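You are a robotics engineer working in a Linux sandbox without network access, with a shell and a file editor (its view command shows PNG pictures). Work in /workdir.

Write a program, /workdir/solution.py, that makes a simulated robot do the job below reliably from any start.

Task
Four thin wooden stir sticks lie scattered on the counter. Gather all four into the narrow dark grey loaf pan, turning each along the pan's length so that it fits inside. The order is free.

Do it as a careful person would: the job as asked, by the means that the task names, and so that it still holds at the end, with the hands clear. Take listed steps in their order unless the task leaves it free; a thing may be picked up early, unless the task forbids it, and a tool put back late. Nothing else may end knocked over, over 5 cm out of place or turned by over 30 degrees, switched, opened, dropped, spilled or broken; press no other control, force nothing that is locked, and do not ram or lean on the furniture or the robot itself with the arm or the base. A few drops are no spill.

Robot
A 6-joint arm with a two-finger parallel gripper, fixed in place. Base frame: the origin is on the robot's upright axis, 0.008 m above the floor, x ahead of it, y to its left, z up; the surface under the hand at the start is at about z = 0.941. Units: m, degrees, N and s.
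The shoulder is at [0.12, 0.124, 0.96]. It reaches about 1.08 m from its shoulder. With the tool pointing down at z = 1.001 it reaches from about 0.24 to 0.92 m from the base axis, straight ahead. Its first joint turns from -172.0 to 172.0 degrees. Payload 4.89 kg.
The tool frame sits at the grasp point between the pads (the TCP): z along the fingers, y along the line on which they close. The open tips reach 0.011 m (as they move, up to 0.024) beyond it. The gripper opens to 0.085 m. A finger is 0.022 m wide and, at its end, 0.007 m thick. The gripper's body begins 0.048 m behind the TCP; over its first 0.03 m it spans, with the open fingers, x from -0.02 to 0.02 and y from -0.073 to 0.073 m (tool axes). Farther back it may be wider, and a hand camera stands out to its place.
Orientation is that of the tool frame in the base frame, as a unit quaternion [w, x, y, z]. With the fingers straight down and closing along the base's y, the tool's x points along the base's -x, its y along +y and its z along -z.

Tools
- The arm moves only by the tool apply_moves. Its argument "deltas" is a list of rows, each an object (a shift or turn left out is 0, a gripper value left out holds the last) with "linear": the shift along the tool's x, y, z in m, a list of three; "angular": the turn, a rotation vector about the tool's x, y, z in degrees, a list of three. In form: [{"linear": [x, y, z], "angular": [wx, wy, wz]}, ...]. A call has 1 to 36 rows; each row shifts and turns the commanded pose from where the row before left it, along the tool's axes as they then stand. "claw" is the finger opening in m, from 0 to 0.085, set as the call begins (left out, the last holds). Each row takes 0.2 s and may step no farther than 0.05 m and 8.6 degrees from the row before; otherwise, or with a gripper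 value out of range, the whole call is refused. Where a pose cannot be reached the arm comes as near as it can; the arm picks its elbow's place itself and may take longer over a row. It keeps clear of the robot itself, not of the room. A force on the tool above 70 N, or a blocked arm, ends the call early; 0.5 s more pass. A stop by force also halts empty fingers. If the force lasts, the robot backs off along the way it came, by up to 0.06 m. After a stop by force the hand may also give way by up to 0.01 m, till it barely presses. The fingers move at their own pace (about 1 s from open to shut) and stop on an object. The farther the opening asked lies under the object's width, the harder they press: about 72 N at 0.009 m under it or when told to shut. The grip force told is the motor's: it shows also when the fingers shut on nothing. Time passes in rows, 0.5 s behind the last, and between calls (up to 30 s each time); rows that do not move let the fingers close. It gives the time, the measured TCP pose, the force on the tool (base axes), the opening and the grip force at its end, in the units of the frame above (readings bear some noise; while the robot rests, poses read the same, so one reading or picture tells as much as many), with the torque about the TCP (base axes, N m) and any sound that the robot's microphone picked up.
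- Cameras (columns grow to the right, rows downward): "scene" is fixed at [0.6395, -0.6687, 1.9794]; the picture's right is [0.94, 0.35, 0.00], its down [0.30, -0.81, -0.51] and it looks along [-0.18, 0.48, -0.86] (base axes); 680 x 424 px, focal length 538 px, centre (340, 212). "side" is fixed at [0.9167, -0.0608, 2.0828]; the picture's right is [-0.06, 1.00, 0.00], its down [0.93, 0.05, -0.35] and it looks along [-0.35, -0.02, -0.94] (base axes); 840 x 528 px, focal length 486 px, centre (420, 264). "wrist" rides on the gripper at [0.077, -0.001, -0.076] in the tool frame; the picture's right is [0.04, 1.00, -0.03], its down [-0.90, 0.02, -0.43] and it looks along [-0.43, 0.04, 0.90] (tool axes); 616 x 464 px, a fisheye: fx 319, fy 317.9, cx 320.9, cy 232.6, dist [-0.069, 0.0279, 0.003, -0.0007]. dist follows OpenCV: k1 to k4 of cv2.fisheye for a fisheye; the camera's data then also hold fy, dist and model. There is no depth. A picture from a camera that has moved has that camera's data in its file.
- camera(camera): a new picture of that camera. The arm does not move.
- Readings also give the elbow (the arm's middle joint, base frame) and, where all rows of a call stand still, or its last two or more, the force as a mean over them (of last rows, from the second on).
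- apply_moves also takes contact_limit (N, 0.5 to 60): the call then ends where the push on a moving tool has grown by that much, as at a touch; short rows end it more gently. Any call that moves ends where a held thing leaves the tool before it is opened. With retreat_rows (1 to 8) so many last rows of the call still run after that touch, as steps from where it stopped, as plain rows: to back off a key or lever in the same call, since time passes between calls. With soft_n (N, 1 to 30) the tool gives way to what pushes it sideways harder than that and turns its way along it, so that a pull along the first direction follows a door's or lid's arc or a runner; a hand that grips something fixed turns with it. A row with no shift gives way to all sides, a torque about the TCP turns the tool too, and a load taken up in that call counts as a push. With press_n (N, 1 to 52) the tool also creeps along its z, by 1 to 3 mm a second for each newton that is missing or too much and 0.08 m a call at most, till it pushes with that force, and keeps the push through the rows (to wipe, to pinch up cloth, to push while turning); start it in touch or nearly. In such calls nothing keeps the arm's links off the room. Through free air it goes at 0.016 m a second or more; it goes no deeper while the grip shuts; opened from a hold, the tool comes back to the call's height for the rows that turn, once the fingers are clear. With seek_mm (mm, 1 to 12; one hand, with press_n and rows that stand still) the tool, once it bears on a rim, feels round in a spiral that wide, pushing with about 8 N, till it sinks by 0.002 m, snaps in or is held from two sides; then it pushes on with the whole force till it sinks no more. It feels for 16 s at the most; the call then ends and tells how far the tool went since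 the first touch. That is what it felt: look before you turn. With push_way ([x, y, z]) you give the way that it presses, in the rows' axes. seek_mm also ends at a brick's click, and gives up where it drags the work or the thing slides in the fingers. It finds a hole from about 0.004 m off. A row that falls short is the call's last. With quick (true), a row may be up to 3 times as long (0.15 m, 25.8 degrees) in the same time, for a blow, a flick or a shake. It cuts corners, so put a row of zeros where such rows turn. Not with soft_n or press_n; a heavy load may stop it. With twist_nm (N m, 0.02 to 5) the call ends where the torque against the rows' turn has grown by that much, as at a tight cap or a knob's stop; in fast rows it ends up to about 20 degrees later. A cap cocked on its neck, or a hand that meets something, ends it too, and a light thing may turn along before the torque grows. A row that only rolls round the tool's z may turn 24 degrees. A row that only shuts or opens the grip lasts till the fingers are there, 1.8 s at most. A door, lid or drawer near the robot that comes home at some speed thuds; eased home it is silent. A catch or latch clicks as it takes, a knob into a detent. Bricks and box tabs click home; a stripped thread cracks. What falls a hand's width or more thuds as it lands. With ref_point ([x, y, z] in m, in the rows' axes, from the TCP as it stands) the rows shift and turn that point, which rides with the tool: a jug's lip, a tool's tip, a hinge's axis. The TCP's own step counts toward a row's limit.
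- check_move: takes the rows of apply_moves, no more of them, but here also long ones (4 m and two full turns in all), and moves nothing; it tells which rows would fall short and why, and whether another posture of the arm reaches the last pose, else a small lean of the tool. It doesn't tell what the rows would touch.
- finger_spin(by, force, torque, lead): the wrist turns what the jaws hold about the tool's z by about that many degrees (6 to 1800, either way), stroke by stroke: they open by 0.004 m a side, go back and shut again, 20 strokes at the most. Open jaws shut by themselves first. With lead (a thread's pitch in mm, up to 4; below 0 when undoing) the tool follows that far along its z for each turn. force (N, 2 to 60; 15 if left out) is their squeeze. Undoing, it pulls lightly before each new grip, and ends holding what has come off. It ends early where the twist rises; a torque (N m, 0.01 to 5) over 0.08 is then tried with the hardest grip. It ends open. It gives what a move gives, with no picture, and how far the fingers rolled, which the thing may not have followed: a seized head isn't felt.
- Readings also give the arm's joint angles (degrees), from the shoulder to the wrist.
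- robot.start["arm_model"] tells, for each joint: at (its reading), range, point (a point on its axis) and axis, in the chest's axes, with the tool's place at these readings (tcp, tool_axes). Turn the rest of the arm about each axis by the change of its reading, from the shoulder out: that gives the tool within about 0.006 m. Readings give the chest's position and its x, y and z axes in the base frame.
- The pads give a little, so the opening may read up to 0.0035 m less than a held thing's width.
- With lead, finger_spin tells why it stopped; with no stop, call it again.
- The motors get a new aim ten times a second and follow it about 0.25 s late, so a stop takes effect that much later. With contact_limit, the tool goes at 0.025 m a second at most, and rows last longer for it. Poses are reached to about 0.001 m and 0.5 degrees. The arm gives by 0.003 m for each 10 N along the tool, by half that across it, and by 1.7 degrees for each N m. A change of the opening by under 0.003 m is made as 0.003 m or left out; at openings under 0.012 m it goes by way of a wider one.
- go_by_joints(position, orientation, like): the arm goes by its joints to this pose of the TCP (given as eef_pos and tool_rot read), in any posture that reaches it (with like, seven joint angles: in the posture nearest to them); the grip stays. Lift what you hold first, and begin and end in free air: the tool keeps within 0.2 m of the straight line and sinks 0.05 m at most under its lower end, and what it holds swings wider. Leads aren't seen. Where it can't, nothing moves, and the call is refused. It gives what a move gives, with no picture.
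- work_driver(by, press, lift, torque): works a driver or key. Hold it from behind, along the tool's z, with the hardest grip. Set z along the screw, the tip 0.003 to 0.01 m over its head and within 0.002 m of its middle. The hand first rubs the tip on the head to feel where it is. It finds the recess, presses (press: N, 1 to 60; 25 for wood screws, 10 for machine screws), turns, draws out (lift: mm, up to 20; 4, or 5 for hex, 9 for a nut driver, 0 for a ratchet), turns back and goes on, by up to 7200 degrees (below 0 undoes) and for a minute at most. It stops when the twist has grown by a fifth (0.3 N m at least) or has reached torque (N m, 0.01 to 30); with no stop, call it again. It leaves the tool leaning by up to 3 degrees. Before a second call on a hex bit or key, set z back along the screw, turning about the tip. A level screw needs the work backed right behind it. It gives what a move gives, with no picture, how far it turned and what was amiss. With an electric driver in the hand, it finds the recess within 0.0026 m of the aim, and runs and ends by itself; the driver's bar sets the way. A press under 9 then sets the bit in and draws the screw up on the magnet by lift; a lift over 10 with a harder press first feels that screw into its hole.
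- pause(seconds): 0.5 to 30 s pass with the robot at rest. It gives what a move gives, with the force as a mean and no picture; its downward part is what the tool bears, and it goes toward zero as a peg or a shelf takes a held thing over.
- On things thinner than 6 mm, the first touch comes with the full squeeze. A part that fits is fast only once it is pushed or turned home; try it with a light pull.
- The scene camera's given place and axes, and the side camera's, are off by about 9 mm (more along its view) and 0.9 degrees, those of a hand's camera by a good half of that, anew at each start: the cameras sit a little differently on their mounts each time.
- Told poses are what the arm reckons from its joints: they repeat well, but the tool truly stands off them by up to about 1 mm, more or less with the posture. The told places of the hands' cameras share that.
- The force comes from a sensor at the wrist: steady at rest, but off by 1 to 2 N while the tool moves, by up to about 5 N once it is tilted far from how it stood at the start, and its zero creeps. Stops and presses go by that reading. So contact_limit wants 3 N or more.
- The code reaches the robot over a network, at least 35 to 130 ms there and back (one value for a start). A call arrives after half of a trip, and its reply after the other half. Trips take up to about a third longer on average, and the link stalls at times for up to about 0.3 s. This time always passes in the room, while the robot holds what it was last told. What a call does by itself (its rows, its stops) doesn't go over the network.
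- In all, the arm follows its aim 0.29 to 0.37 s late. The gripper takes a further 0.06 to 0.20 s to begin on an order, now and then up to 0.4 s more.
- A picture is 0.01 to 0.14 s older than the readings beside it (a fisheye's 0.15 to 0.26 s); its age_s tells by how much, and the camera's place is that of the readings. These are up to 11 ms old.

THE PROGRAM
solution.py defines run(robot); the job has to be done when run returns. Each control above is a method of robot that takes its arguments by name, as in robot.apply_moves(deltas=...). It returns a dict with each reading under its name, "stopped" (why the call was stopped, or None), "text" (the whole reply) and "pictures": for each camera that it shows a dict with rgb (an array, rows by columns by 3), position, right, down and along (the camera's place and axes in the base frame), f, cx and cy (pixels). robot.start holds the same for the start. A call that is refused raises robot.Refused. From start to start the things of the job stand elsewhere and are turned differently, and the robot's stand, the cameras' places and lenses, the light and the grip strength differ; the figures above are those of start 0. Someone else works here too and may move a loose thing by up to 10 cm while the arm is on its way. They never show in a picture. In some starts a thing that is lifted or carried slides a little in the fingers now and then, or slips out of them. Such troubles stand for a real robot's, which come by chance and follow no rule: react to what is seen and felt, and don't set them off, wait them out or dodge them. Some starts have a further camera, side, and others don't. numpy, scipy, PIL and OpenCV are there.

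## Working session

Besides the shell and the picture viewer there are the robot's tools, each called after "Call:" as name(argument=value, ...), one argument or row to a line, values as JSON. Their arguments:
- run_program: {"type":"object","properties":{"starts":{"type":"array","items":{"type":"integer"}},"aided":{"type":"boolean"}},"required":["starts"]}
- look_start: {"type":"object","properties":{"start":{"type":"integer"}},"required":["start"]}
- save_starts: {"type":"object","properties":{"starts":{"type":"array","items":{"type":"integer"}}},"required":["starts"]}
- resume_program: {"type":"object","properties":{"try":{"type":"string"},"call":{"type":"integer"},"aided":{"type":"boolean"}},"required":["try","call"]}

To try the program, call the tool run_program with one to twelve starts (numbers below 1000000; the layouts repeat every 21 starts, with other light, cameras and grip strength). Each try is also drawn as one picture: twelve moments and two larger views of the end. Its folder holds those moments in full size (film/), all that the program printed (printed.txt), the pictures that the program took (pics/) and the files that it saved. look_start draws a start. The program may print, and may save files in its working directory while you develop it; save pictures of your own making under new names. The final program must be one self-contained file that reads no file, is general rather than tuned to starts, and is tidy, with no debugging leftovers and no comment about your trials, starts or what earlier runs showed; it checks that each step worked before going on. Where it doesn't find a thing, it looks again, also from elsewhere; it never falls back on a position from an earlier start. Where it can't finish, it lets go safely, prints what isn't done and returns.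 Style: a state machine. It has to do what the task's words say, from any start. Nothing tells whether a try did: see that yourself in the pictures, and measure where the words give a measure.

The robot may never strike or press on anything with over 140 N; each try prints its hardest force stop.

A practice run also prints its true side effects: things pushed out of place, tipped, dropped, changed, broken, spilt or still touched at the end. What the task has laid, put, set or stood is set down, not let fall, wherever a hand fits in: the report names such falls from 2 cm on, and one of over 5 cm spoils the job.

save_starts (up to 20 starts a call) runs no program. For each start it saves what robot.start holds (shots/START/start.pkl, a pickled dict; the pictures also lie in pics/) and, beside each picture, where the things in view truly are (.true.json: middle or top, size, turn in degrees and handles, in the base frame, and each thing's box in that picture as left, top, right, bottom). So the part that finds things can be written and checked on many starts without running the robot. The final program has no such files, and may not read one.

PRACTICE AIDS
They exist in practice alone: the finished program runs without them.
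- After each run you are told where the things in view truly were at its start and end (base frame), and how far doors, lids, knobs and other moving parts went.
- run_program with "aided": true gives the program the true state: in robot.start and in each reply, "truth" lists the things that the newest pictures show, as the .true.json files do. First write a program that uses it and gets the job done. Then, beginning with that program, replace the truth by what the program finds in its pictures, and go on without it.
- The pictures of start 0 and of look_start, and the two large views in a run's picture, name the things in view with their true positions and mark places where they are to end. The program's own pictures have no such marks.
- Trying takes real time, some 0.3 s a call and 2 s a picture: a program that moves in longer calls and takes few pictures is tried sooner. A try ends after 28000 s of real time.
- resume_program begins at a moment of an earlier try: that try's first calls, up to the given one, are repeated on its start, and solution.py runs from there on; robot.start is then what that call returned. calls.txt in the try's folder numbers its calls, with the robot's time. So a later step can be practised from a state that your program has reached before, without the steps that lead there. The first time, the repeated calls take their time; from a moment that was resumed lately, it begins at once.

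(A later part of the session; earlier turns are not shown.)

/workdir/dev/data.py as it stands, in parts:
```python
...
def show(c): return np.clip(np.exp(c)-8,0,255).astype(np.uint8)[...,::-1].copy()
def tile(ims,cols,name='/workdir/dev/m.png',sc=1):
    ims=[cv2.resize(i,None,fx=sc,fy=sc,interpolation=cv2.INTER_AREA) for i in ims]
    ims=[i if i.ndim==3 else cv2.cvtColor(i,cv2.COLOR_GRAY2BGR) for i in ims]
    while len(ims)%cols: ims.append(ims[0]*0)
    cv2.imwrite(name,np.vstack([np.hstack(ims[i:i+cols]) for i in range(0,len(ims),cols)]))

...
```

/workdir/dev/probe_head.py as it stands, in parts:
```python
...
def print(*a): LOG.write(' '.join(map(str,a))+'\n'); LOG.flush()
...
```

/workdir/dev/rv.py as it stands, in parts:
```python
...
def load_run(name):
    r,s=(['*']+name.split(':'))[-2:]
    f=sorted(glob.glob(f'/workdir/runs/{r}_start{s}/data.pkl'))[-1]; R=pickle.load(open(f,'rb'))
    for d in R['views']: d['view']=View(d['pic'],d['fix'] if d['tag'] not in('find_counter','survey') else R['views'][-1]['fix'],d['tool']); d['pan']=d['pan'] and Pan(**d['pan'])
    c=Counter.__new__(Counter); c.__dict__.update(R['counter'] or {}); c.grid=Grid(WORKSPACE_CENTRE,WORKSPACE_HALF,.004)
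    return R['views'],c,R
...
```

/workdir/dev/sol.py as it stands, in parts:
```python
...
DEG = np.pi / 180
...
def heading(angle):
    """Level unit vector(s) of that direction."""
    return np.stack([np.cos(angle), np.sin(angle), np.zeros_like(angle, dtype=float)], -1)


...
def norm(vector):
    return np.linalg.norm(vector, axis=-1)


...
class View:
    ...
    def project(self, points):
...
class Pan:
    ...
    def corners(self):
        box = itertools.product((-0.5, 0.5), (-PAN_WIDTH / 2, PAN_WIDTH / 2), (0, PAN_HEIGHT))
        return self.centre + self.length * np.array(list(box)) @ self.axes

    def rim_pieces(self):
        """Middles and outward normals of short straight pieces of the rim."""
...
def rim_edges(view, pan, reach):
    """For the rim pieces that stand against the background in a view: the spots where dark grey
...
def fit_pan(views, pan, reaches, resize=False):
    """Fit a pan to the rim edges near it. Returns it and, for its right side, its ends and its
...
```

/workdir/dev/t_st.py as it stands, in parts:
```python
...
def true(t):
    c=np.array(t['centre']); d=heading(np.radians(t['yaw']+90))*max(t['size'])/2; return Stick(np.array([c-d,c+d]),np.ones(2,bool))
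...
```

Call:
run_program(
  starts=[55,44,52,53,57,58,60,61,62],
)

```text
start 55: the program ran to its end; ended at 262 s after 109 calls; force stops 0; side effects: none; picture: runs/016_start55/film.png
truly, at the start (base frame, m): stir stick middle [0.874, 0.369, 0.944], turned 18.0 degrees; loaf pan middle [0.738, -0.051, 0.978], turned 85.0 degrees; stir stick middle [0.844, -0.232, 0.944], turned 107.0 degrees; stir stick middle [0.82, -0.465, 0.944], turned 67.0 degrees; stir stick middle [0.893, 0.222, 0.944], turned 84.0 degrees
truly, at the end (base frame, m): stir stick middle [0.74, -0.05, 0.956], turned 81.0 degrees; loaf pan middle [0.739, -0.054, 0.978], turned 85.0 degrees; stir stick middle [0.738, -0.046, 0.954], turned 89.0 degrees; stir stick middle [0.739, -0.047, 0.948], turned 88.0 degrees; stir stick middle [0.74, -0.047, 0.951], turned 78.0 degrees; napkin middle [1.059, -0.197, 0.947], its own corners [[1.001, -0.316, 0.947], [1.158, -0.28, 0.947], [1.114, -0.084, 0.953], [0.958, -0.119, 0.95]], 100% lying open; tin lid middle [1.084, 0.105, 0.997], turned -25.0 degrees; cookie tin middle [1.084, 0.105, 0.972], turned -25.0 degrees; serving platter middle [1.075, -0.295, 0.96], turned 8.0 degrees
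All four sticks lie in the pan.
INIT OK OK OK choose approach rake search_stick OK choose

start 44: the program ran to its end; ended at 218 s after 98 calls; force stops 0; side effects: none; picture: runs/016_start44/film.png
truly, at the start (base frame, m): stir stick middle [0.806, 0.094, 0.857], turned 8.0 degrees; loaf pan middle [0.432, -0.139, 0.888], turned -48.0 degrees; stir stick middle [0.419, -0.289, 0.857], turned 61.0 degrees; stir stick middle [0.277, -0.449, 0.857], turned 17.0 degrees; stir stick middle [0.734, -0.022, 0.857], turned 17.0 degrees; tomato middle [0.479, -0.542, 0.882], turned -49.0 degrees; napkin middle [0.574, -0.413, 0.86], its own corners [[0.462, -0.455, 0.859], [0.588, -0.53, 0.859], [0.681, -0.373, 0.865], [0.557, -0.299, 0.863]], 100% lying open; serving platter middle [0.524, -0.487, 0.871], turned -35.0 degrees; tomato middle [0.417, -0.584, 0.88], turned -47.0 degrees; tomato middle [0.47, -0.605, 0.882], turned -49.0 degrees
truly, at the end (base frame, m): stir stick middle [0.436, -0.142, 0.866], turned -32.0 degrees; loaf pan middle [0.434, -0.142, 0.888], turned -48.0 degrees; stir stick middle [0.436, -0.14, 0.869], turned 116.0 degrees; stir stick middle [0.435, -0.142, 0.86], turned -33.0 degrees; stir stick middle [0.436, -0.142, 0.863], turned -63.0 degrees; tin lid middle [0.751, -0.216, 0.911], turned -94.0 degrees; cookie tin middle [0.751, -0.216, 0.886], turned -94.0 degrees; napkin middle [0.574, -0.413, 0.86], its own corners [[0.462, -0.455, 0.859], [0.588, -0.53, 0.859], [0.681, -0.373, 0.865], [0.557, -0.299, 0.863]], 100% lying open; butter dish cover middle [0.867, -0.053, 0.9], turned -24.0 degrees; butter middle [0.867, -0.053, 0.874], turned -24.0 degrees; serving platter middle [0.524, -0.487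, 0.871], turned -35.0 degrees
truly, parts that move: right white cupboard door turns from 0 (shut) to 92 (open) degrees: 0 at the start, 0 to 0 on the way, 0 at the end; fourth oak door turns from 0 (shut) to 105 (open) degrees: 0 at the start, 0 to 0 on the way, 0 at the end
All four sticks lie in the pan.
INIT OK OK OK OK choose

start 52: the program ran to its end; ended at 230 s after 106 calls; force stops 0; side effects: none; picture: runs/016_start52/film.png
truly, at the start (base frame, m): stir stick middle [0.823, 0.01, 0.878], turned -21.0 degrees; loaf pan middle [0.545, -0.109, 0.91], turned 107.0 degrees; stir stick middle [0.398, -0.337, 0.878], turned 30.0 degrees; stir stick middle [0.26, -0.502, 0.878], turned -9.0 degrees; stir stick middle [0.73, -0.065, 0.878], turned 31.0 degrees
truly, at the end (base frame, m): stir stick middle [0.547, -0.112, 0.891], turned -91.0 degrees; loaf pan middle [0.547, -0.111, 0.91], turned 110.0 degrees; stir stick middle [0.547, -0.111, 0.882], turned 133.0 degrees; stir stick middle [0.547, -0.111, 0.885], turned -92.0 degrees; stir stick middle [0.547, -0.11, 0.888], turned 132.0 degrees; tin lid middle [0.78, -0.287, 0.936], turned -23.0 degrees; cookie tin middle [0.78, -0.287, 0.909], turned -23.0 degrees; butter dish cover middle [0.891, -0.112, 0.922], turned -27.0 degrees; butter middle [0.891, -0.112, 0.896], turned -27.0 degrees; butter dish middle [0.891, -0.112, 0.882], turned -27.0 degrees; preserving jar middle [0.938, -0.259, 0.936], turned -159.0 degrees; pepper shaker middle [0.959, -0.004, 0.928], turned -52.0 degrees; jar lid middle [1.031, -0.136, 1.084], turned -52.0 degrees; napkin middle [0.571, -0.466, 0.881], its own corners [[0.453, -0.503, 0.881], [0.579, -0.587, 0.881], [0.683, -0.431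, 0.887], [0.559, -0.348, 0.885]], 100% lying open; storage jar middle [1.031, -0.136, 0.983], turned -52.0 degrees
All four sticks lie in the pan.
INIT OK OK search_pan inspect OK OK choose

start 53: the program ran to its end; ended at 221 s after 96 calls; force stops 0; side effects: none; picture: runs/016_start53/film.png
truly, at the start (base frame, m): stir stick middle [0.78, 0.223, 0.933], turned -10.0 degrees; loaf pan middle [0.532, 0.004, 0.967], turned 108.0 degrees; stir stick middle [0.406, -0.289, 0.933], turned 70.0 degrees; stir stick middle [0.278, -0.488, 0.933], turned 33.0 degrees; stir stick middle [0.727, 0.052, 0.933], turned 49.0 degrees; tin lid middle [0.791, -0.113, 0.988], turned -28.0 degrees
truly, at the end (base frame, m): stir stick middle [0.532, 0.005, 0.946], turned -77.0 degrees; loaf pan middle [0.533, 0.003, 0.967], turned 108.0 degrees; stir stick middle [0.535, 0.002, 0.94], turned -77.0 degrees; stir stick middle [0.535, 0.005, 0.937], turned 114.0 degrees; stir stick middle [0.536, 0.004, 0.943], turned 114.0 degrees; tin lid middle [0.791, -0.113, 0.988], turned -28.0 degrees; cookie tin middle [0.791, -0.113, 0.962], turned -28.0 degrees; butter dish cover middle [0.871, 0.076, 0.981], turned -21.0 degrees; butter middle [0.871, 0.076, 0.952], turned -22.0 degrees; butter dish middle [0.872, 0.077, 0.938], turned -22.0 degrees; pepper shaker middle [0.926, 0.199, 0.988], turned -39.0 degrees; pudding box middle [0.982, -0.082, 0.998], turned 136.0 degrees; jar lid middle [1.034, 0.079, 1.166], turned -39.0 degrees
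All four sticks lie in the pan.
INIT OK OK OK OK choose

start 57: the program ran to its end; ended at 257 s after 119 calls; force stops 0; side effects: none; picture: runs/016_start57/film.png
truly, at the start (base frame, m): stir stick middle [0.836, 0.048, 0.837], turned -9.0 degrees; loaf pan middle [0.45, -0.178, 0.868], turned -56.0 degrees; stir stick middle [0.41, -0.343, 0.837], turned 37.0 degrees; stir stick middle [0.283, -0.468, 0.837], turned 25.0 degrees; stir stick middle [0.771, -0.071, 0.837], turned 26.0 degrees; tin lid middle [0.791, -0.288, 0.891], turned 1.0 degrees; cookie tin middle [0.791, -0.288, 0.865], turned 1.0 degrees; napkin middle [0.601, -0.456, 0.84], its own corners [[0.488, -0.495, 0.84], [0.612, -0.572, 0.84], [0.709, -0.418, 0.845], [0.587, -0.342, 0.844]], 100% lying open
truly, at the end (base frame, m): stir stick middle [0.456, -0.176, 0.851], turned 135.0 degrees; loaf pan middle [0.457, -0.179, 0.868], turned -57.0 degrees; stir stick middle [0.452, -0.172, 0.841], turned 140.0 degrees; stir stick middle [0.454, -0.175, 0.844], turned -73.0 degrees; stir stick middle [0.455, -0.176, 0.846], turned -42.0 degrees
A stick has slipped out of the fingers into the pan.
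All four sticks lie in the pan.
INIT OK OK OK PICK search_stick PICK carry aim lower inspect search_stick choose

start 58: the program ran to its end; ended at 290 s after 126 calls; force stops 0; side effects: none; picture: runs/016_start58/film.png
truly, at the start (base frame, m): stir stick middle [0.819, 0.028, 0.876], turned -2.0 degrees; loaf pan middle [0.613, -0.129, 0.908], turned 33.0 degrees; stir stick middle [0.303, -0.306, 0.876], turned 47.0 degrees; stir stick middle [0.239, -0.502, 0.876], turned 15.0 degrees; stir stick middle [0.725, -0.119, 0.876], turned 27.0 degrees; napkin middle [0.56, -0.504, 0.879], its own corners [[0.441, -0.542, 0.879], [0.569, -0.625, 0.879], [0.673, -0.467, 0.885], [0.547, -0.385, 0.881]], 100% lying open
truly, at the end (base frame, m): stir stick middle [0.599, -0.14, 0.884], turned 37.0 degrees; loaf pan middle [0.612, -0.13, 0.908], turned 34.0 degrees; stir stick middle [0.592, -0.14, 0.882], turned 23.0 degrees; stir stick middle [0.593, -0.141, 0.879], turned 37.0 degrees; stir stick middle [0.615, -0.13, 0.879], turned 31.0 degrees; tin lid middle [0.799, -0.332, 0.934], turned -85.0 degrees; butter dish cover middle [0.858, -0.123, 0.921], turned -60.0 degrees; cookie tin middle [0.799, -0.332, 0.907], turned -85.0 degrees; butter middle [0.858, -0.122, 0.894], turned -60.0 degrees; butter dish middle [0.858, -0.122, 0.88], turned -61.0 degrees; jar lid middle [1.021, -0.166, 1.1], turned -52.0 degrees; pepper shaker middle [0.947, -0.034, 0.922], turned -52.0 degrees; storage jar middle [1.021, -0.166, 0.989], turned -52.0 degrees; napkin middle [0.56, -0.504, 0.879], its own corners [[0.441, -0.542, 0.879], [0.569, -0.625, 0.879], [0.673, -0.467, 0.885], [0.547, -0.385, 0.881]], 100% lying open; salt shaker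 middle [0.992, 0.002, 0.922], turned -52.0 degrees
All four sticks lie in the pan.
INIT PICK carry aim put_back search_pan inspect search_stick OK OK OK OK choose

start 60: the program ran to its end; ended at 325 s after 159 calls; force stops 0; side effects: none; picture: runs/016_start60/film.png
truly, at the start (base frame, m): stir stick middle [0.783, 0.092, 0.863], turned -10.0 degrees; loaf pan middle [0.576, -0.076, 0.895], turned 45.0 degrees; stir stick middle [0.37, -0.329, 0.863], turned 69.0 degrees; stir stick middle [0.23, -0.472, 0.863], turned 25.0 degrees; stir stick middle [0.715, -0.057, 0.863], turned 21.0 degrees; tomato middle [0.465, -0.587, 0.889], turned -48.0 degrees; serving platter middle [0.51, -0.529, 0.877], turned -33.0 degrees; napkin middle [0.561, -0.451, 0.866], its own corners [[0.447, -0.498, 0.865], [0.579, -0.57, 0.865], [0.669, -0.406, 0.871], [0.539, -0.334, 0.871]], 100% lying open; tomato middle [0.403, -0.632, 0.887], turned -46.0 degrees; tomato middle [0.458, -0.652, 0.889], turned -47.0 degrees
truly, at the end (base frame, m): stir stick middle [0.574, -0.078, 0.875], turned 50.0 degrees; loaf pan middle [0.577, -0.077, 0.895], turned 44.0 degrees; stir stick middle [0.567, -0.086, 0.869], turned 33.0 degrees; stir stick middle [0.569, -0.087, 0.866], turned -123.0 degrees; stir stick middle [0.571, -0.084, 0.872], turned 58.0 degrees; tin lid middle [0.77, -0.265, 0.913], turned -7.0 degrees; cookie tin middle [0.77, -0.265, 0.889], turned -7.0 degrees; butter dish cover middle [0.851, -0.073, 0.907], turned -22.0 degrees; butter middle [0.851, -0.073, 0.88], turned -22.0 degrees; butter dish middle [0.851, -0.073, 0.867], turned -22.0 degrees; jar lid middle [0.993, -0.086, 1.082], turned -47.0 degrees; pepper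 shaker middle [0.91, 0.04, 0.908], turned -47.0 degrees; napkin middle [0.561, -0.451, 0.866], its own corners [[0.447, -0.498, 0.865], [0.579, -0.57, 0.865], [0.669, -0.406, 0.871], [0.539, -0.334, 0.871]], 100% lying open; storage jar middle [0.993, -0.086, 0.974], turned -47.0 degrees; salt shaker middle [0.953, 0.079, 0.908], turned -47.0 degrees
truly, parts that move: right white cupboard door turns from 0 (shut) to 92 (open) degrees: 0 at the start, 0 to 0 on the way, 0 at the end; third oak door turns from 0 (shut) to 105 (open) degrees: 0 at the start, 0 to 0 on the way, 0 at the end
All four sticks lie in the pan.
INIT PICK lost PICK lost OK OK OK choose approach descend grip approach search_stick OK choose

start 61: the program ran to its end; ended at 277 s after 130 calls; force stops 0; side effects: none; picture: runs/016_start61/film.png
truly, at the start (base frame, m): stir stick middle [0.839, -0.018, 0.859], turned -29.0 degrees; loaf pan middle [0.473, -0.228, 0.891], turned 92.0 degrees; stir stick middle [0.398, -0.379, 0.859], turned 59.0 degrees; stir stick middle [0.275, -0.539, 0.859], turned -1.0 degrees; stir stick middle [0.738, -0.092, 0.859], turned 19.0 degrees; tin lid middle [0.794, -0.292, 0.913], turned -4.0 degrees
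truly, at the end (base frame, m): stir stick middle [0.474, -0.229, 0.889], turned -103.0 degrees; loaf pan middle [0.474, -0.227, 0.891], turned 92.0 degrees; stir stick middle [0.474, -0.228, 0.866], turned 70.0 degrees; stir stick middle [0.474, -0.227, 0.863], turned -66.0 degrees; stir stick middle [0.475, -0.227, 0.869], turned 114.0 degrees; napkin middle [0.597, -0.49, 0.862], its own corners [[0.481, -0.529, 0.862], [0.608, -0.609, 0.862], [0.708, -0.452, 0.868], [0.582, -0.373, 0.866]], 100% lying open; tin lid middle [0.794, -0.292, 0.913], turned -4.0 degrees; serving platter middle [0.543, -0.564, 0.874], turned -37.0 degrees; cookie tin middle [0.794, -0.292, 0.887], turned -4.0 degrees
All four sticks lie in the pan.
INIT OK PICK carry aim put_back search_pan inspect search_stick OK OK OK choose

start 62: the program ran to its end; ended at 226 s after 98 calls; force stops 0; side effects: none; picture: runs/016_start62/film.png
truly, at the start (base frame, m): stir stick middle [0.841, 0.23, 0.898], turned 1.0 degrees; loaf pan middle [0.562, 0.014, 0.931], turned 153.0 degrees; stir stick middle [0.493, -0.252, 0.898], turned 49.0 degrees; stir stick middle [0.391, -0.441, 0.898], turned 21.0 degrees; stir stick middle [0.812, 0.071, 0.898], turned 32.0 degrees; tomato middle [0.614, -0.496, 0.925], turned -39.0 degrees; tomato middle [0.559, -0.55, 0.923], turned -37.0 degrees; serving platter middle [0.652, -0.431, 0.913], turned -25.0 degrees; napkin middle [0.69, -0.345, 0.902], its own corners [[0.582, -0.408, 0.901], [0.726, -0.462, 0.901], [0.793, -0.283, 0.907], [0.651, -0.23, 0.906]], 100% lying open; tomato middle [0.617, -0.562, 0.925], turned -39.0 degrees
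truly, at the end (base frame, m): stir stick middle [0.571, 0.012, 0.908], turned -8.0 degrees; loaf pan middle [0.571, 0.012, 0.931], turned 151.0 degrees; stir stick middle [0.571, 0.012, 0.905], turned -51.0 degrees; stir stick middle [0.57, 0.013, 0.902], turned -7.0 degrees; stir stick middle [0.569, 0.014, 0.911], turned -49.0 degrees; napkin middle [0.69, -0.345, 0.902], its own corners [[0.582, -0.408, 0.901], [0.726, -0.462, 0.901], [0.793, -0.283, 0.907], [0.651, -0.23, 0.906]], 100% lying open; tin lid middle [0.904, -0.115, 0.949], turned -49.0 degrees
All four sticks lie in the pan.
INIT OK OK OK OK choose
```

View /workdir/runs/016_start61/film.png

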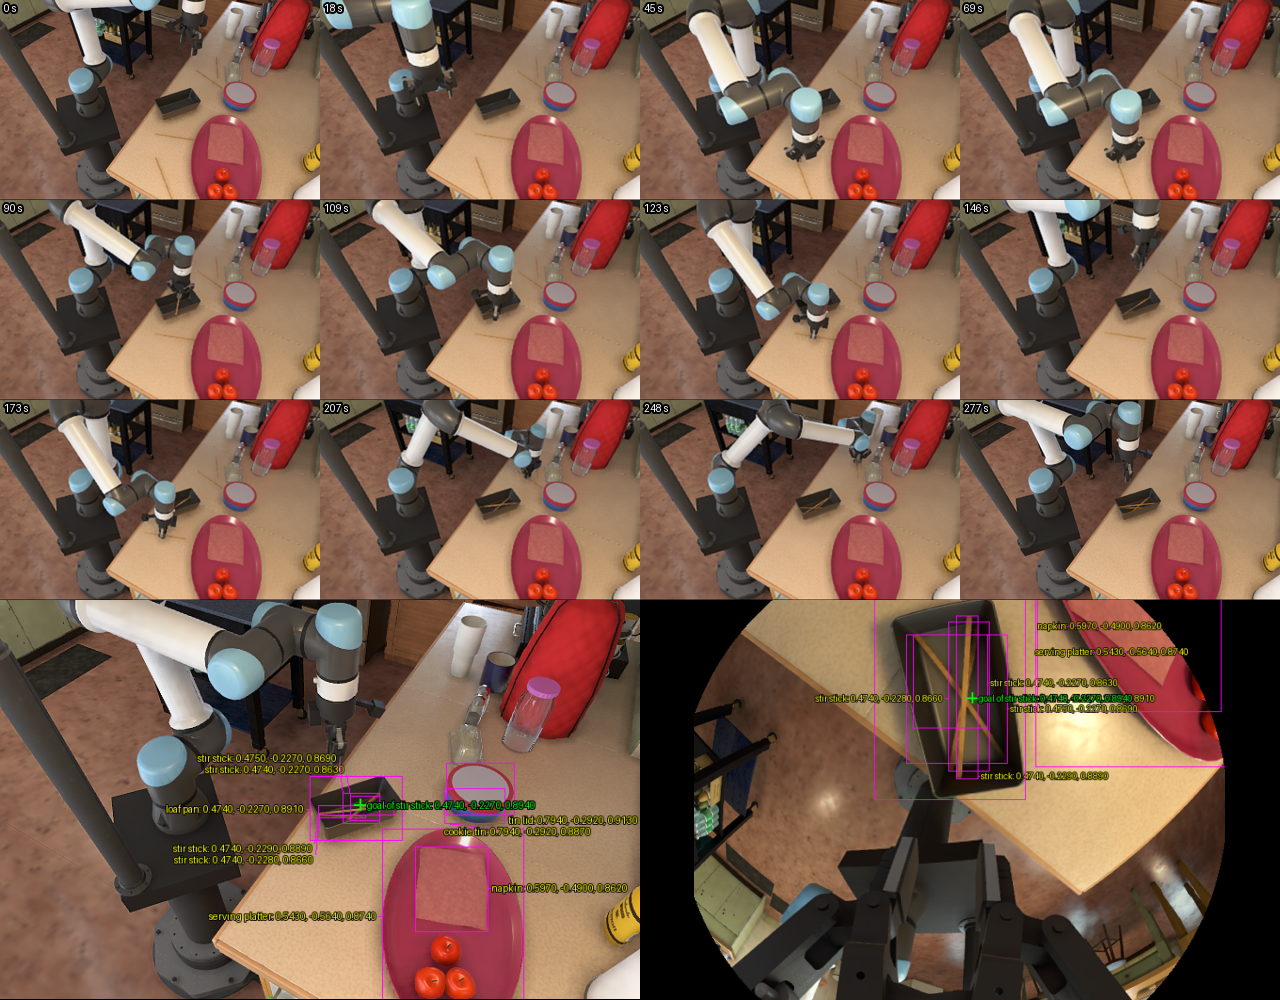

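```bash
cd /workdir/dev && cat lg.py rv.py; python lg.py 016:61 0 300 aim,lower,release,put_back,search_pan | cut -c1-260
```

```text
import sys,re,glob
f=sorted(glob.glob('/workdir/runs/%s_start%s/log.txt'%((['*']+sys.argv[1].split(':'))[-2],sys.argv[1].split(':')[-1])))[-1]; a,b=map(float,sys.argv[2:4]); t=0; prev=''
only=sys.argv[4].upper().split(',') if len(sys.argv)>4 else None
for l in open(f):
    m=re.match(r'   t([\d.]+)',l)
    if m: t=float(m[1])
    if l[:1].isupper(): prev=l.strip()
    if a<=t<=b and (not only or prev in only):
        l=re.sub(r' +',' ',l).replace('{} ','').replace('[]','').replace("'",'').replace('contact_limit','cl'); l=re.sub(r' j7 \S+','',l)
        l=re.sub(r'ose now lies.*tool got','STOP',l); l=re.sub(r'(\.\d{4})\d+',r'\1',l)
        if l.startswith(' ->'): l=(re.sub(r'-> cpu.*? wait','-> wait',l) if prev in('CHOOSE','APPROACH','AIM','INSPECT') else l if prev in('SURVEY','FEEL_COUNTER','SEARCH_PAN') else '')
        print(prev+' ' if l[:1].isupper() else l,end='')
from data import *
def load_run(name):
    r,s=(['*']+name.split(':'))[-2:]
    f=sorted(glob.glob(f'/workdir/runs/{r}_start{s}/data.pkl'))[-1]; R=pickle.load(open(f,'rb'))
    for d in R['views']: d['view']=View(d['pic'],d['fix'] if d['tag'] not in('find_counter','survey') else R['views'][-1]['fix'],d['tool']); d['pan']=d['pan'] and Pan(**d['pan'])
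    c=Counter.__new__(Counter); c.__dict__.update(R['counter'] or {}); c.grid=Grid(WORKSPACE_CENTRE,WORKSPACE_HALF,.004)
    return R['views'],c,R
def draw(im,v,pts,col):
    u,w=v.project(np.array(pts)); 
    for a,b in zip(u,w): cv2.circle(im,(int(round(a)),int(round(b))),3,col,1)
if __name__=='__main__':
    D,c,R=load_run(sys.argv[1]); ims=[]
    for i in map(int,sys.argv[2:]):
        d=D[i]; v=d['view']; im=show(v.colour)
        if d['pan']:
            for s in sticks_in_view(v,c,d['pan']): draw(im,v,np.linspace(*s.ends,6),(255,0,0)); print(i,s.middle,round(s.length,3),s.free)
            draw(im,v,d['pan'].corners()[1::2],(0,255,0))
        cv2.putText(im,f"{i} {d['tag']}",(5,20),0,.7,(255,255,255),2); ims.append(im)
    tile(ims,min(len(ims),3 if len(ims)>4 else 2),sc=.8 if len(ims)>4 else 1)
AIM  pic 11
 -> wait 3 placed 0 stick [ 0.4762 -0.2334 0.8585] [ True True] grasp [ 0.2759 -0.5303 0.8585 1.5586] reach 0.0890 cost 0.00 wood 0
LOWER  t95.5 n29 {cl: 4} [ 0.4817 -0.227 0.8872 0.303 ] F [0.3, -1.1, -0.2] w 0.006 46.2 STOP 
 t96.7 n10 {cl: 4} [ 0.4819 -0.2269 0.8868 0.301 ] F [0.8, -1.0, -0.5] w 0.006 46.0 STOP 
RELEASE  t98.2 n1 {claw: 0.015} [ 0.4819 -0.2269 0.888 0.301 ] F [0.8, -1.0, 0.0] w 0.0149 0.1 
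 t100.3 n7 [ 0.4817 -0.2268 0.9547 0.301 ] F [0.8, -0.4, 0.1] w 0.0149 0.0 
AIM  pic 14
 -> wait 2 placed 1 stick [ 0.4695 -0.2353 0.8585] [ True False] grasp [ 0.3911 -0.3742 0.8585 2.598 ] reach 0.0888 cost 0.00 wood 1283
PUT_BACK  t134.4 n17 [ 0.347 -0.348 0.9435 2.5905] F [-0.2, -0.8, 0.1] w 0.006 17.6 
 t139.1 n20 {cl: 4} [ 0.3484 -0.3499 0.8587 2.5987] F [0.4, -1.4, 1.3] w 0.006 17.4 
 t140.6 n1 {claw: 0.02} [ 0.3487 -0.3496 0.8604 2.5987] F [0.4, -1.1, 0.7] w 0.0199 0.1 
SEARCH_PAN  t144.5 n16 [ 0.3496 -0.3483 1.2082 2.5987] F [0.9, -0.2, 0.2] w 0.0199 0.1 
 t146.4 n6 [ 0.4303 -0.2977 1.2087 2.1812] F [0.0, -1.1, 0.5] w 0.0199 0.0 
 pic 15
 t148.4 n6 [ 0.4363 -0.1585 1.2077 2.407 ] F [0.4, -0.9, 0.8] w 0.0199 0.0 
 pic 16
 t150.4 n6 [ 0.553 -0.2328 1.2079 2.4481] F [0.4, -0.5, 1.0] w 0.0199 0.1 
 pic 17
 -> cpu 0.3 z 0.8585 pan [ 0.4732 -0.2289 0.8585] 2.1 0.2087 L 0.197 wait 2 placed 1 stick [ 0.3553 -0.3531 0.8585] [ True False] grasp [ 0.3911 -0.3742 0.8585 2.598 ] reach 0.0888 cost 0.00 wood 1283
AIM  pic 23
 -> wait 2 placed 1 stick [ 0.4707 -0.2342 0.8585] [ True True] grasp [ 0.3484 -0.3494 0.8585 2.5985] reach 0.0895 cost 0.00 wood 1407
LOWER  t188.7 n29 {cl: 4} [ 0.4659 -0.227 0.8895 2.907 ] F [0.5, -0.6, 0.4] w 0.006 46.3 STOP 
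 t189.9 n10 {cl: 4} [ 0.4658 -0.2271 0.8884 2.9172] F [0.8, -1.0, -0.2] w 0.006 46.2 STOP 
RELEASE  t191.5 n1 {claw: 0.015} [ 0.466 -0.2265 0.8897 2.9172] F [0.5, -0.5, 0.1] w 0.0149 0.0 
 t193.6 n7 [ 0.4656 -0.2267 0.9552 2.9172] F [0.5, -0.8, -0.1] w 0.0149 0.1 
AIM  pic 26
 -> wait 1 placed 2 stick [ 0.4719 -0.2382 0.8585] [ True True] grasp [ 0.7351 -0.0828 0.8585 1.9055] reach 0.0895 cost 0.01 wood 1980
LOWER  t227.1 n34 {cl: 4} [ 0.4664 -0.2296 0.8878 3.4367] F [0.8, -1.3, 0.3] w 0.006 46.2 STOP 
 t228.3 n10 {cl: 4} [ 0.4672 -0.2301 0.8872 3.4367] F [0.4, -0.3, 0.2] w 0.006 46.2 STOP 
RELEASE  t229.8 n1 {claw: 0.015} [ 0.4671 -0.2303 0.8888 3.4387] F [1.0, -0.3, -0.2] w 0.0149 0.1 
 t231.9 n7 [ 0.4666 -0.2299 0.9542 3.4387] F [0.0, -1.2, 0.2] w 0.0149 0.0 
AIM  pic 29
 -> wait 0 placed 3 stick [ 0.4913 -0.2652 0.8585] [ True True] grasp [0.8557 0.0119 0.8585 1.0727] reach 0.0655 cost 0.18 wood 2716
LOWER  t267.9 n34 {cl: 4} [ 0.5076 -0.2377 0.8887 -0.2306] F [0.6, -1.2, 0.6] w 0.006 46.5 STOP 
 t269.1 n10 {cl: 4} [ 0.5069 -0.2362 0.8884 -0.2306] F [0.8, -1.5, 0.6] w 0.006 46.0 STOP 
RELEASE  t270.6 n1 {claw: 0.015} [ 0.5072 -0.2366 0.8896 -0.2306] F [0.5, -1.0, 1.0] w 0.0149 0.2 
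 t272.7 n7 [ 0.5068 -0.2363 0.955 -0.2306] F [1.1, -1.2, 0.1] w 0.0149 0.0 
```

```bash
cd /workdir/dev && cat t_fp.py; for s in 61 58 52; do python t_fp.py 016:$s; done
```

```text
from rv import *
ims=[]
for name in sys.argv[1:]:
  D,c,R=load_run(name)
  for i,d in enumerate(D):
    if d['tag'] in('aim','inspect'):
        v=d['view']; p,s=fit_pan([v],d['pan'],(.008,.004)); ok=follow_pan(v,d['pan']) is not None
        w,cr=wood_in_pan(v,p)
        print(name,i,d['tag'],ok,s.round(2),((p.centre-d['pan'].centre)@p.axes.T*1e3).round(1)[:2],*((round(w*1e6),len(cr)) if d['tag']=='inspect' else ()))
        if not ok and name not in globals().setdefault("seen",[]):
            seen.append(name)
            im=show(v.colour); sp,n,f=rim_edges(v,p,.004); draw(im,v,p.rim_pieces()[0],(0,255,0)); draw(im,v,sp[f],(255,0,0)); ims.append(im)
if ims: tile(ims[:4],min(2,len(ims)))
016:61 11 aim True [1.   1.   0.89] [-0.4 -0.8]
016:61 12 inspect True [1. 1. 1.] [0.5 0.2] 1283 0
016:61 14 aim False [1.   1.   0.44] [1.4 2. ]
016:61 18 inspect True [1. 1. 1.] [1.4 0.2] 1407 0
016:61 23 aim False [1.   1.   0.44] [0.2 1.4]
016:61 24 inspect True [1. 1. 1.] [ 0.5 -0.2] 1980 0
016:61 26 aim True [1.   1.   0.56] [0.4 1.5]
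016:61 27 inspect True [1.   1.   0.89] [ 0.6 -0.8] 2716 0
016:61 29 aim True [ nan 1.   0.89] [-1.1 -1.2]
016:61 30 inspect True [1. 1. 1.] [-0.5  0.9] 2603 0
016:58 11 aim False [0.33 0.86 1.  ] [-0.3  0.3]
016:58 15 inspect True [1. 1. 1.] [ 0.5 -0.1] 0 0
016:58 20 aim False [0.43 1.   1.  ] [-1.3  0.9]
016:58 21 inspect True [1. 1. 1.] [-0.3  0.1] 654 0
016:58 23 aim True [0.75 0.71 1.  ] [ 3.1 -1.7]
016:58 24 inspect True [1. 1. 1.] [-3.2  1.6] 1219 0
016:58 26 aim True [0.5  0.86 1.  ] [-0.2  0.6]
016:58 27 inspect True [1. 1. 1.] [ 0.2 -0.5] 1712 0
016:58 29 aim True [0.6  0.71  nan] [-0.8  0.7]
016:58 30 inspect True [1. 1. 1.] [0.6 0.2] 2094 0
016:52 11 aim True [1.   1.   0.89] [0.2 0.3]
016:52 12 inspect True [0.75 1.   0.67] [3.8 0.6] 955 0
016:52 14 aim True [1.   1.   0.89] [-0.6 -2.5]
016:52 15 inspect False [0.88 1.   0.33] [-0.7 -0.8] 2106 0
016:52 19 inspect True [1.   1.   0.88] [ 0.1 -0. ] 2425 0
016:52 21 aim True [1.   1.   0.67] [0.4 0.7]
016:52 22 inspect True [0.75 1.   0.78] [ 2.8 -0.2] 2281 0
016:52 24 aim True [1.   0.71 1.  ] [-3.9 -1.7]
016:52 25 inspect False [0.56 0.83 0.  ] [2.  0.7] 2282 0
```

```bash
cd /workdir/dev && cat > t_fp2.py <<'E'
from rv import *
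ims=[]
for a in sys.argv[1:]:
    name,i=a.rsplit(':',1); D,c,R=load_run(name); d=D[int(i)]; v=d['view']
    p,s=fit_pan([v],d['pan'],(.008,.004))
    im=show(v.colour); sp,n,f=rim_edges(v,p,.004)
    u,w=v.project(p.corners()); x0,y0=max(0,int(u.min())-20),max(0,int(w.min())-20)
    im=cv2.resize(im,None,fx=2,fy=2)
    def dr(pts,col):
        if len(pts):
            for a,b in zip(*v.project(np.array(pts))): cv2.circle(im,(int(2*a),int(2*b)),3,col,1)
    dr(p.rim_pieces()[0],(0,255,0)); dr(sp[f],(255,0,0)); dr(sp[~f],(0,0,255))
    x0=min(x0,616-400); y0=min(y0,464-300)
    ims.append(im[2*y0:2*y0+600,2*x0:2*x0+800])
tile(ims,2)
E
python t_fp2.py 016:61:14 016:58:11 016:52:15 016:52:25
```

```text
(no output)
```

View /workdir/dev/m.png

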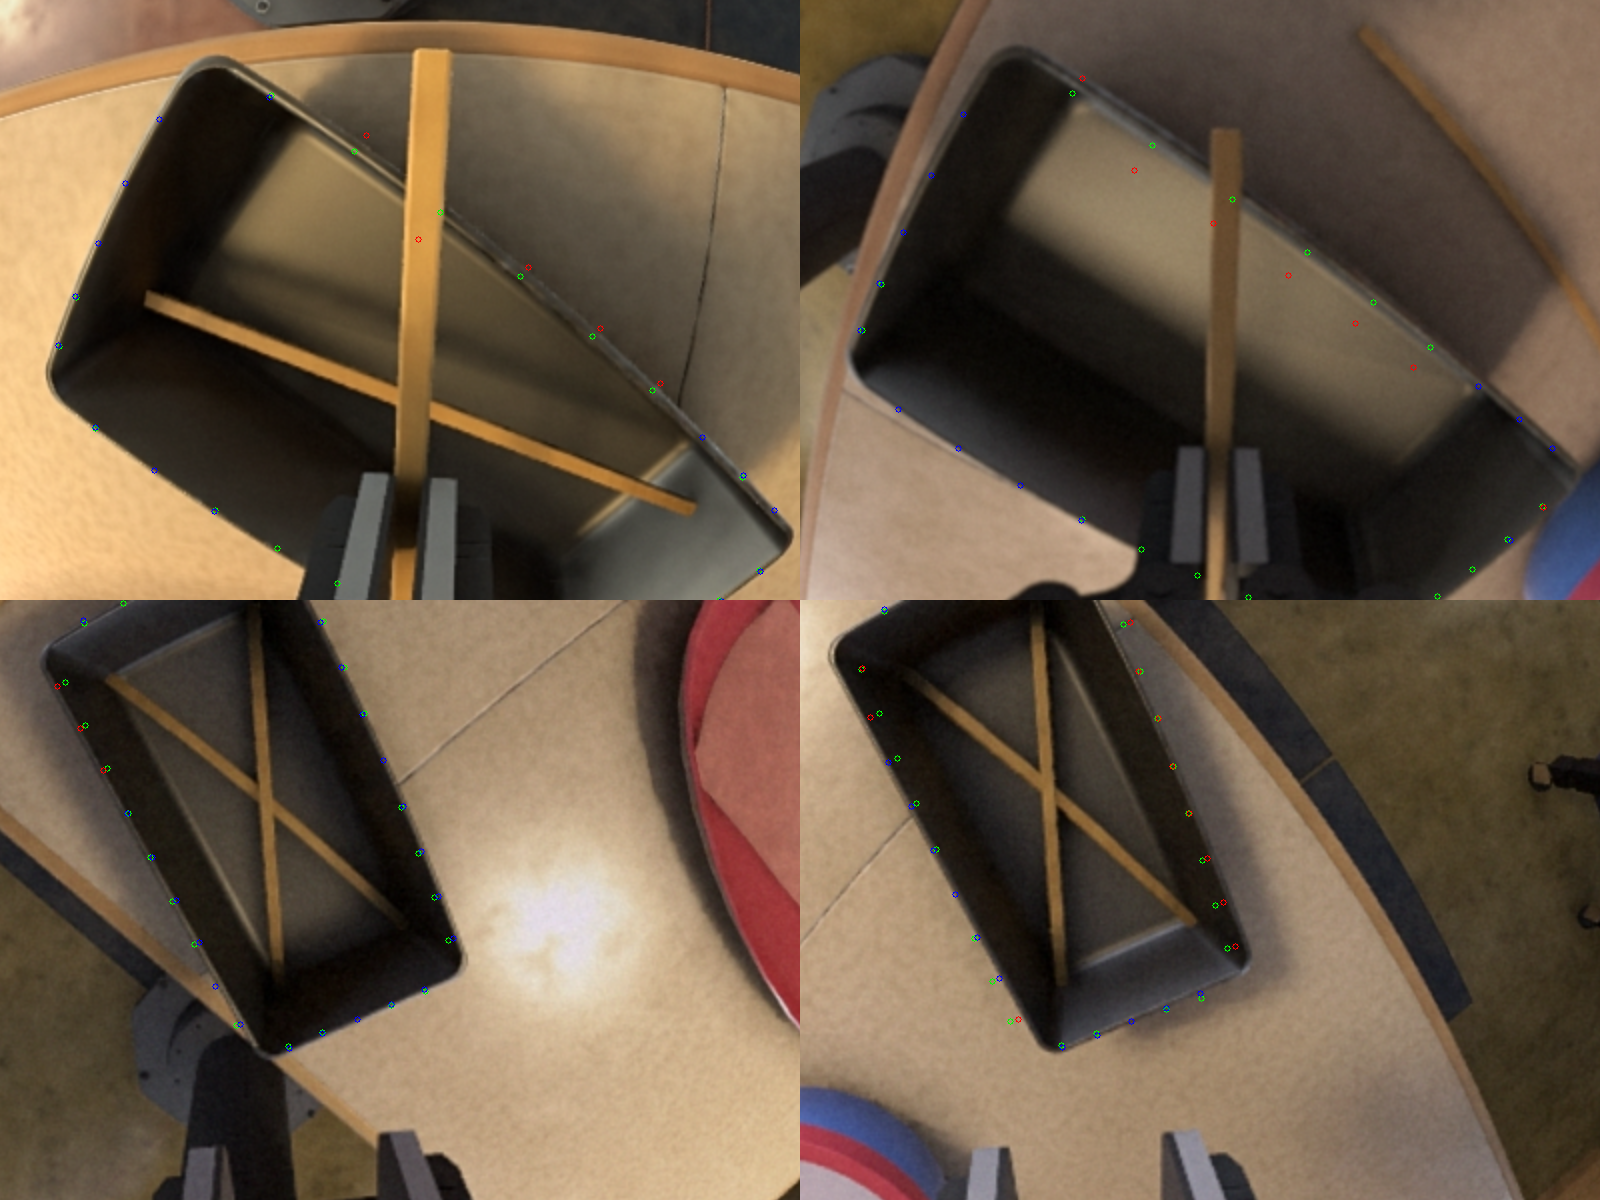

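```bash
cd /workdir/dev && cat > t_fp3.py <<'E'
from rv import *
from multiprocessing import Pool
def one(f):
    r,s=f.split('/')[-2].split('_start'); name=r+':'+s
    D,c,R=load_run(name); out=[]; rng=np.random.default_rng(int(s))
    for i,d in enumerate(D):
        if d['tag'] in('aim','inspect'):
            v=d['view']; P=d['pan']
            for k in range(41):
                dist=0 if k==0 else rng.uniform(.015,.1); sh=dist*heading(rng.uniform(0,6.28))
                p,sup=fit_pan([v],Pan(P.centre+sh,P.angle,P.length),(.012,.007,.004) if NEW else (.008,.004))
                if k==0: p0=p
                out.append((int(r),int(s),i,d['tag']=='aim',dist,norm(p.centre-(P if k==0 else p0).centre),*sup,(p.angle-P.angle)/DEG))
    return out
NEW=int(sys.argv[1])
if __name__=='__main__':
    fs=[f for f in sorted(glob.glob('/workdir/runs/01[456]_*/data.pkl'))]
    A=np.array(sum(Pool(4).map(one,fs),[])); np.save(f'fp{NEW}.npy',A)
    S=A[:,6:9]; true=A[:,4]==0; bad=(~true)&(A[:,5]>.008)
    with np.errstate(all='ignore'):
        ok=S>.45; base=ok[:,1]&(ok[:,0]|ok[:,2]); mn=np.nanmin(np.c_[S,np.ones(len(S))],1); mean=np.nansum(S,1)/np.maximum((~np.isnan(S)).sum(1),1); best=np.fmax(S[:,0],S[:,2])
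    for n,acc in dict(now=base&(mn>.45),base=base,mn3=base&(mn>.3),mean65=base&(mean>.65),mean7=base&(mean>.7),mean7mn=base&(mean>.7)&(mn>.25),either=base&((mn>.45)|((best>.8)&(S[:,1]>.7)))).items():
        print(n,'true rejected',(~acc[true]).sum(),'/',true.sum(),'false accepted aim',acc[bad&(A[:,3]==1)].mean().round(4),'inspect',acc[bad&(A[:,3]==0)].mean().round(4))
    print(A[true&((mean<.78)|(A[:,5]>.005))].round(3))
E
python t_fp3.py 0; python t_fp3.py 1
```

```text
now true rejected 10 / 212 false accepted aim 0.0018 inspect 0.0009
base true rejected 0 / 212 false accepted aim 0.0086 inspect 0.0273
mn3 true rejected 1 / 212 false accepted aim 0.0023 inspect 0.0018
mean65 true rejected 1 / 212 false accepted aim 0.0015 inspect 0.0013
mean7 true rejected 2 / 212 false accepted aim 0.0005 inspect 0.0013
mean7mn true rejected 2 / 212 false accepted aim 0.0005 inspect 0.0011
either true rejected 1 / 212 false accepted aim 0.0023 inspect 0.002
[[14.    55.     9.     1.     0.     0.007  1.     1.     0.889  0.821]
 [15.    43.    26.     1.     0.     0.001  1.     1.     0.333  0.9  ]
 [15.    55.     9.     1.     0.     0.006  1.     1.     0.889  0.631]
 [15.    55.    10.     0.     0.     0.006  1.     1.     1.    -0.649]
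 [15.    55.    14.     0.     0.     0.007  1.     1.     1.     0.493]
 [15.    55.    17.     1.     0.     0.003  1.     0.5      nan -0.413]
 [15.    55.    18.     0.     0.     0.01   1.     1.     1.     1.027]
 [15.    55.    42.     1.     0.     0.005  1.     1.     1.     0.383]
 [16.    52.    15.     0.     0.     0.001  0.875  1.     0.333  5.538]
 [16.    52.    25.     0.     0.     0.002  0.556  0.833  0.     3.148]
 [16.    55.    14.     1.     0.     0.004  1.     0.5      nan -0.904]
 [16.    58.    11.     1.     0.     0.     0.333  0.857  1.     0.527]
 [16.    58.    29.     1.     0.     0.001  0.6    0.714    nan  0.843]
 [16.    62.    22.     0.     0.     0.005  1.     1.     1.     2.73 ]]
now true rejected 9 / 212 false accepted aim 0.0057 inspect 0.0009
base true rejected 0 / 212 false accepted aim 0.0205 inspect 0.0522
mn3 true rejected 0 / 212 false accepted aim 0.0057 inspect 0.002
mean65 true rejected 0 / 212 false accepted aim 0.0047 inspect 0.0025
mean7 true rejected 0 / 212 false accepted aim 0.0031 inspect 0.0025
mean7mn true rejected 0 / 212 false accepted aim 0.0031 inspect 0.0016
either true rejected 0 / 212 false accepted aim 0.0075 inspect 0.0041
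[[14.    55.     9.     1.     0.     0.007  1.     1.     0.889  0.89 ]
 [14.    55.    30.     0.     0.     0.005  1.     1.     1.    -0.505]
 [15.    43.    26.     1.     0.     0.001  1.     1.     0.333  0.962]
 [15.    55.     9.     1.     0.     0.006  1.     1.     0.889  0.358]
 [15.    55.    10.     0.     0.     0.006  1.     1.     1.    -0.686]
 [15.    55.    14.     0.     0.     0.008  1.     1.     1.     0.58 ]
 [15.    55.    17.     1.     0.     0.003  1.     0.5      nan -0.351]
 [15.    55.    18.     0.     0.     0.011  1.     1.     1.     0.972]
 [15.    55.    42.     1.     0.     0.005  1.     1.     1.     0.623]
 [16.    55.    14.     1.     0.     0.004  1.     0.5      nan -0.945]
 [16.    58.    11.     1.     0.     0.     0.333  0.857  1.     0.54 ]
 [16.    58.    20.     1.     0.     0.001  0.333  1.     1.     0.59 ]
 [16.    58.    26.     1.     0.     0.     0.333  0.857  1.     1.291]
 [16.    58.    29.     1.     0.     0.001  0.75   0.714    nan  0.785]
 [16.    62.    22.     0.     0.     0.006  1.     1.     1.     3.118]]
```

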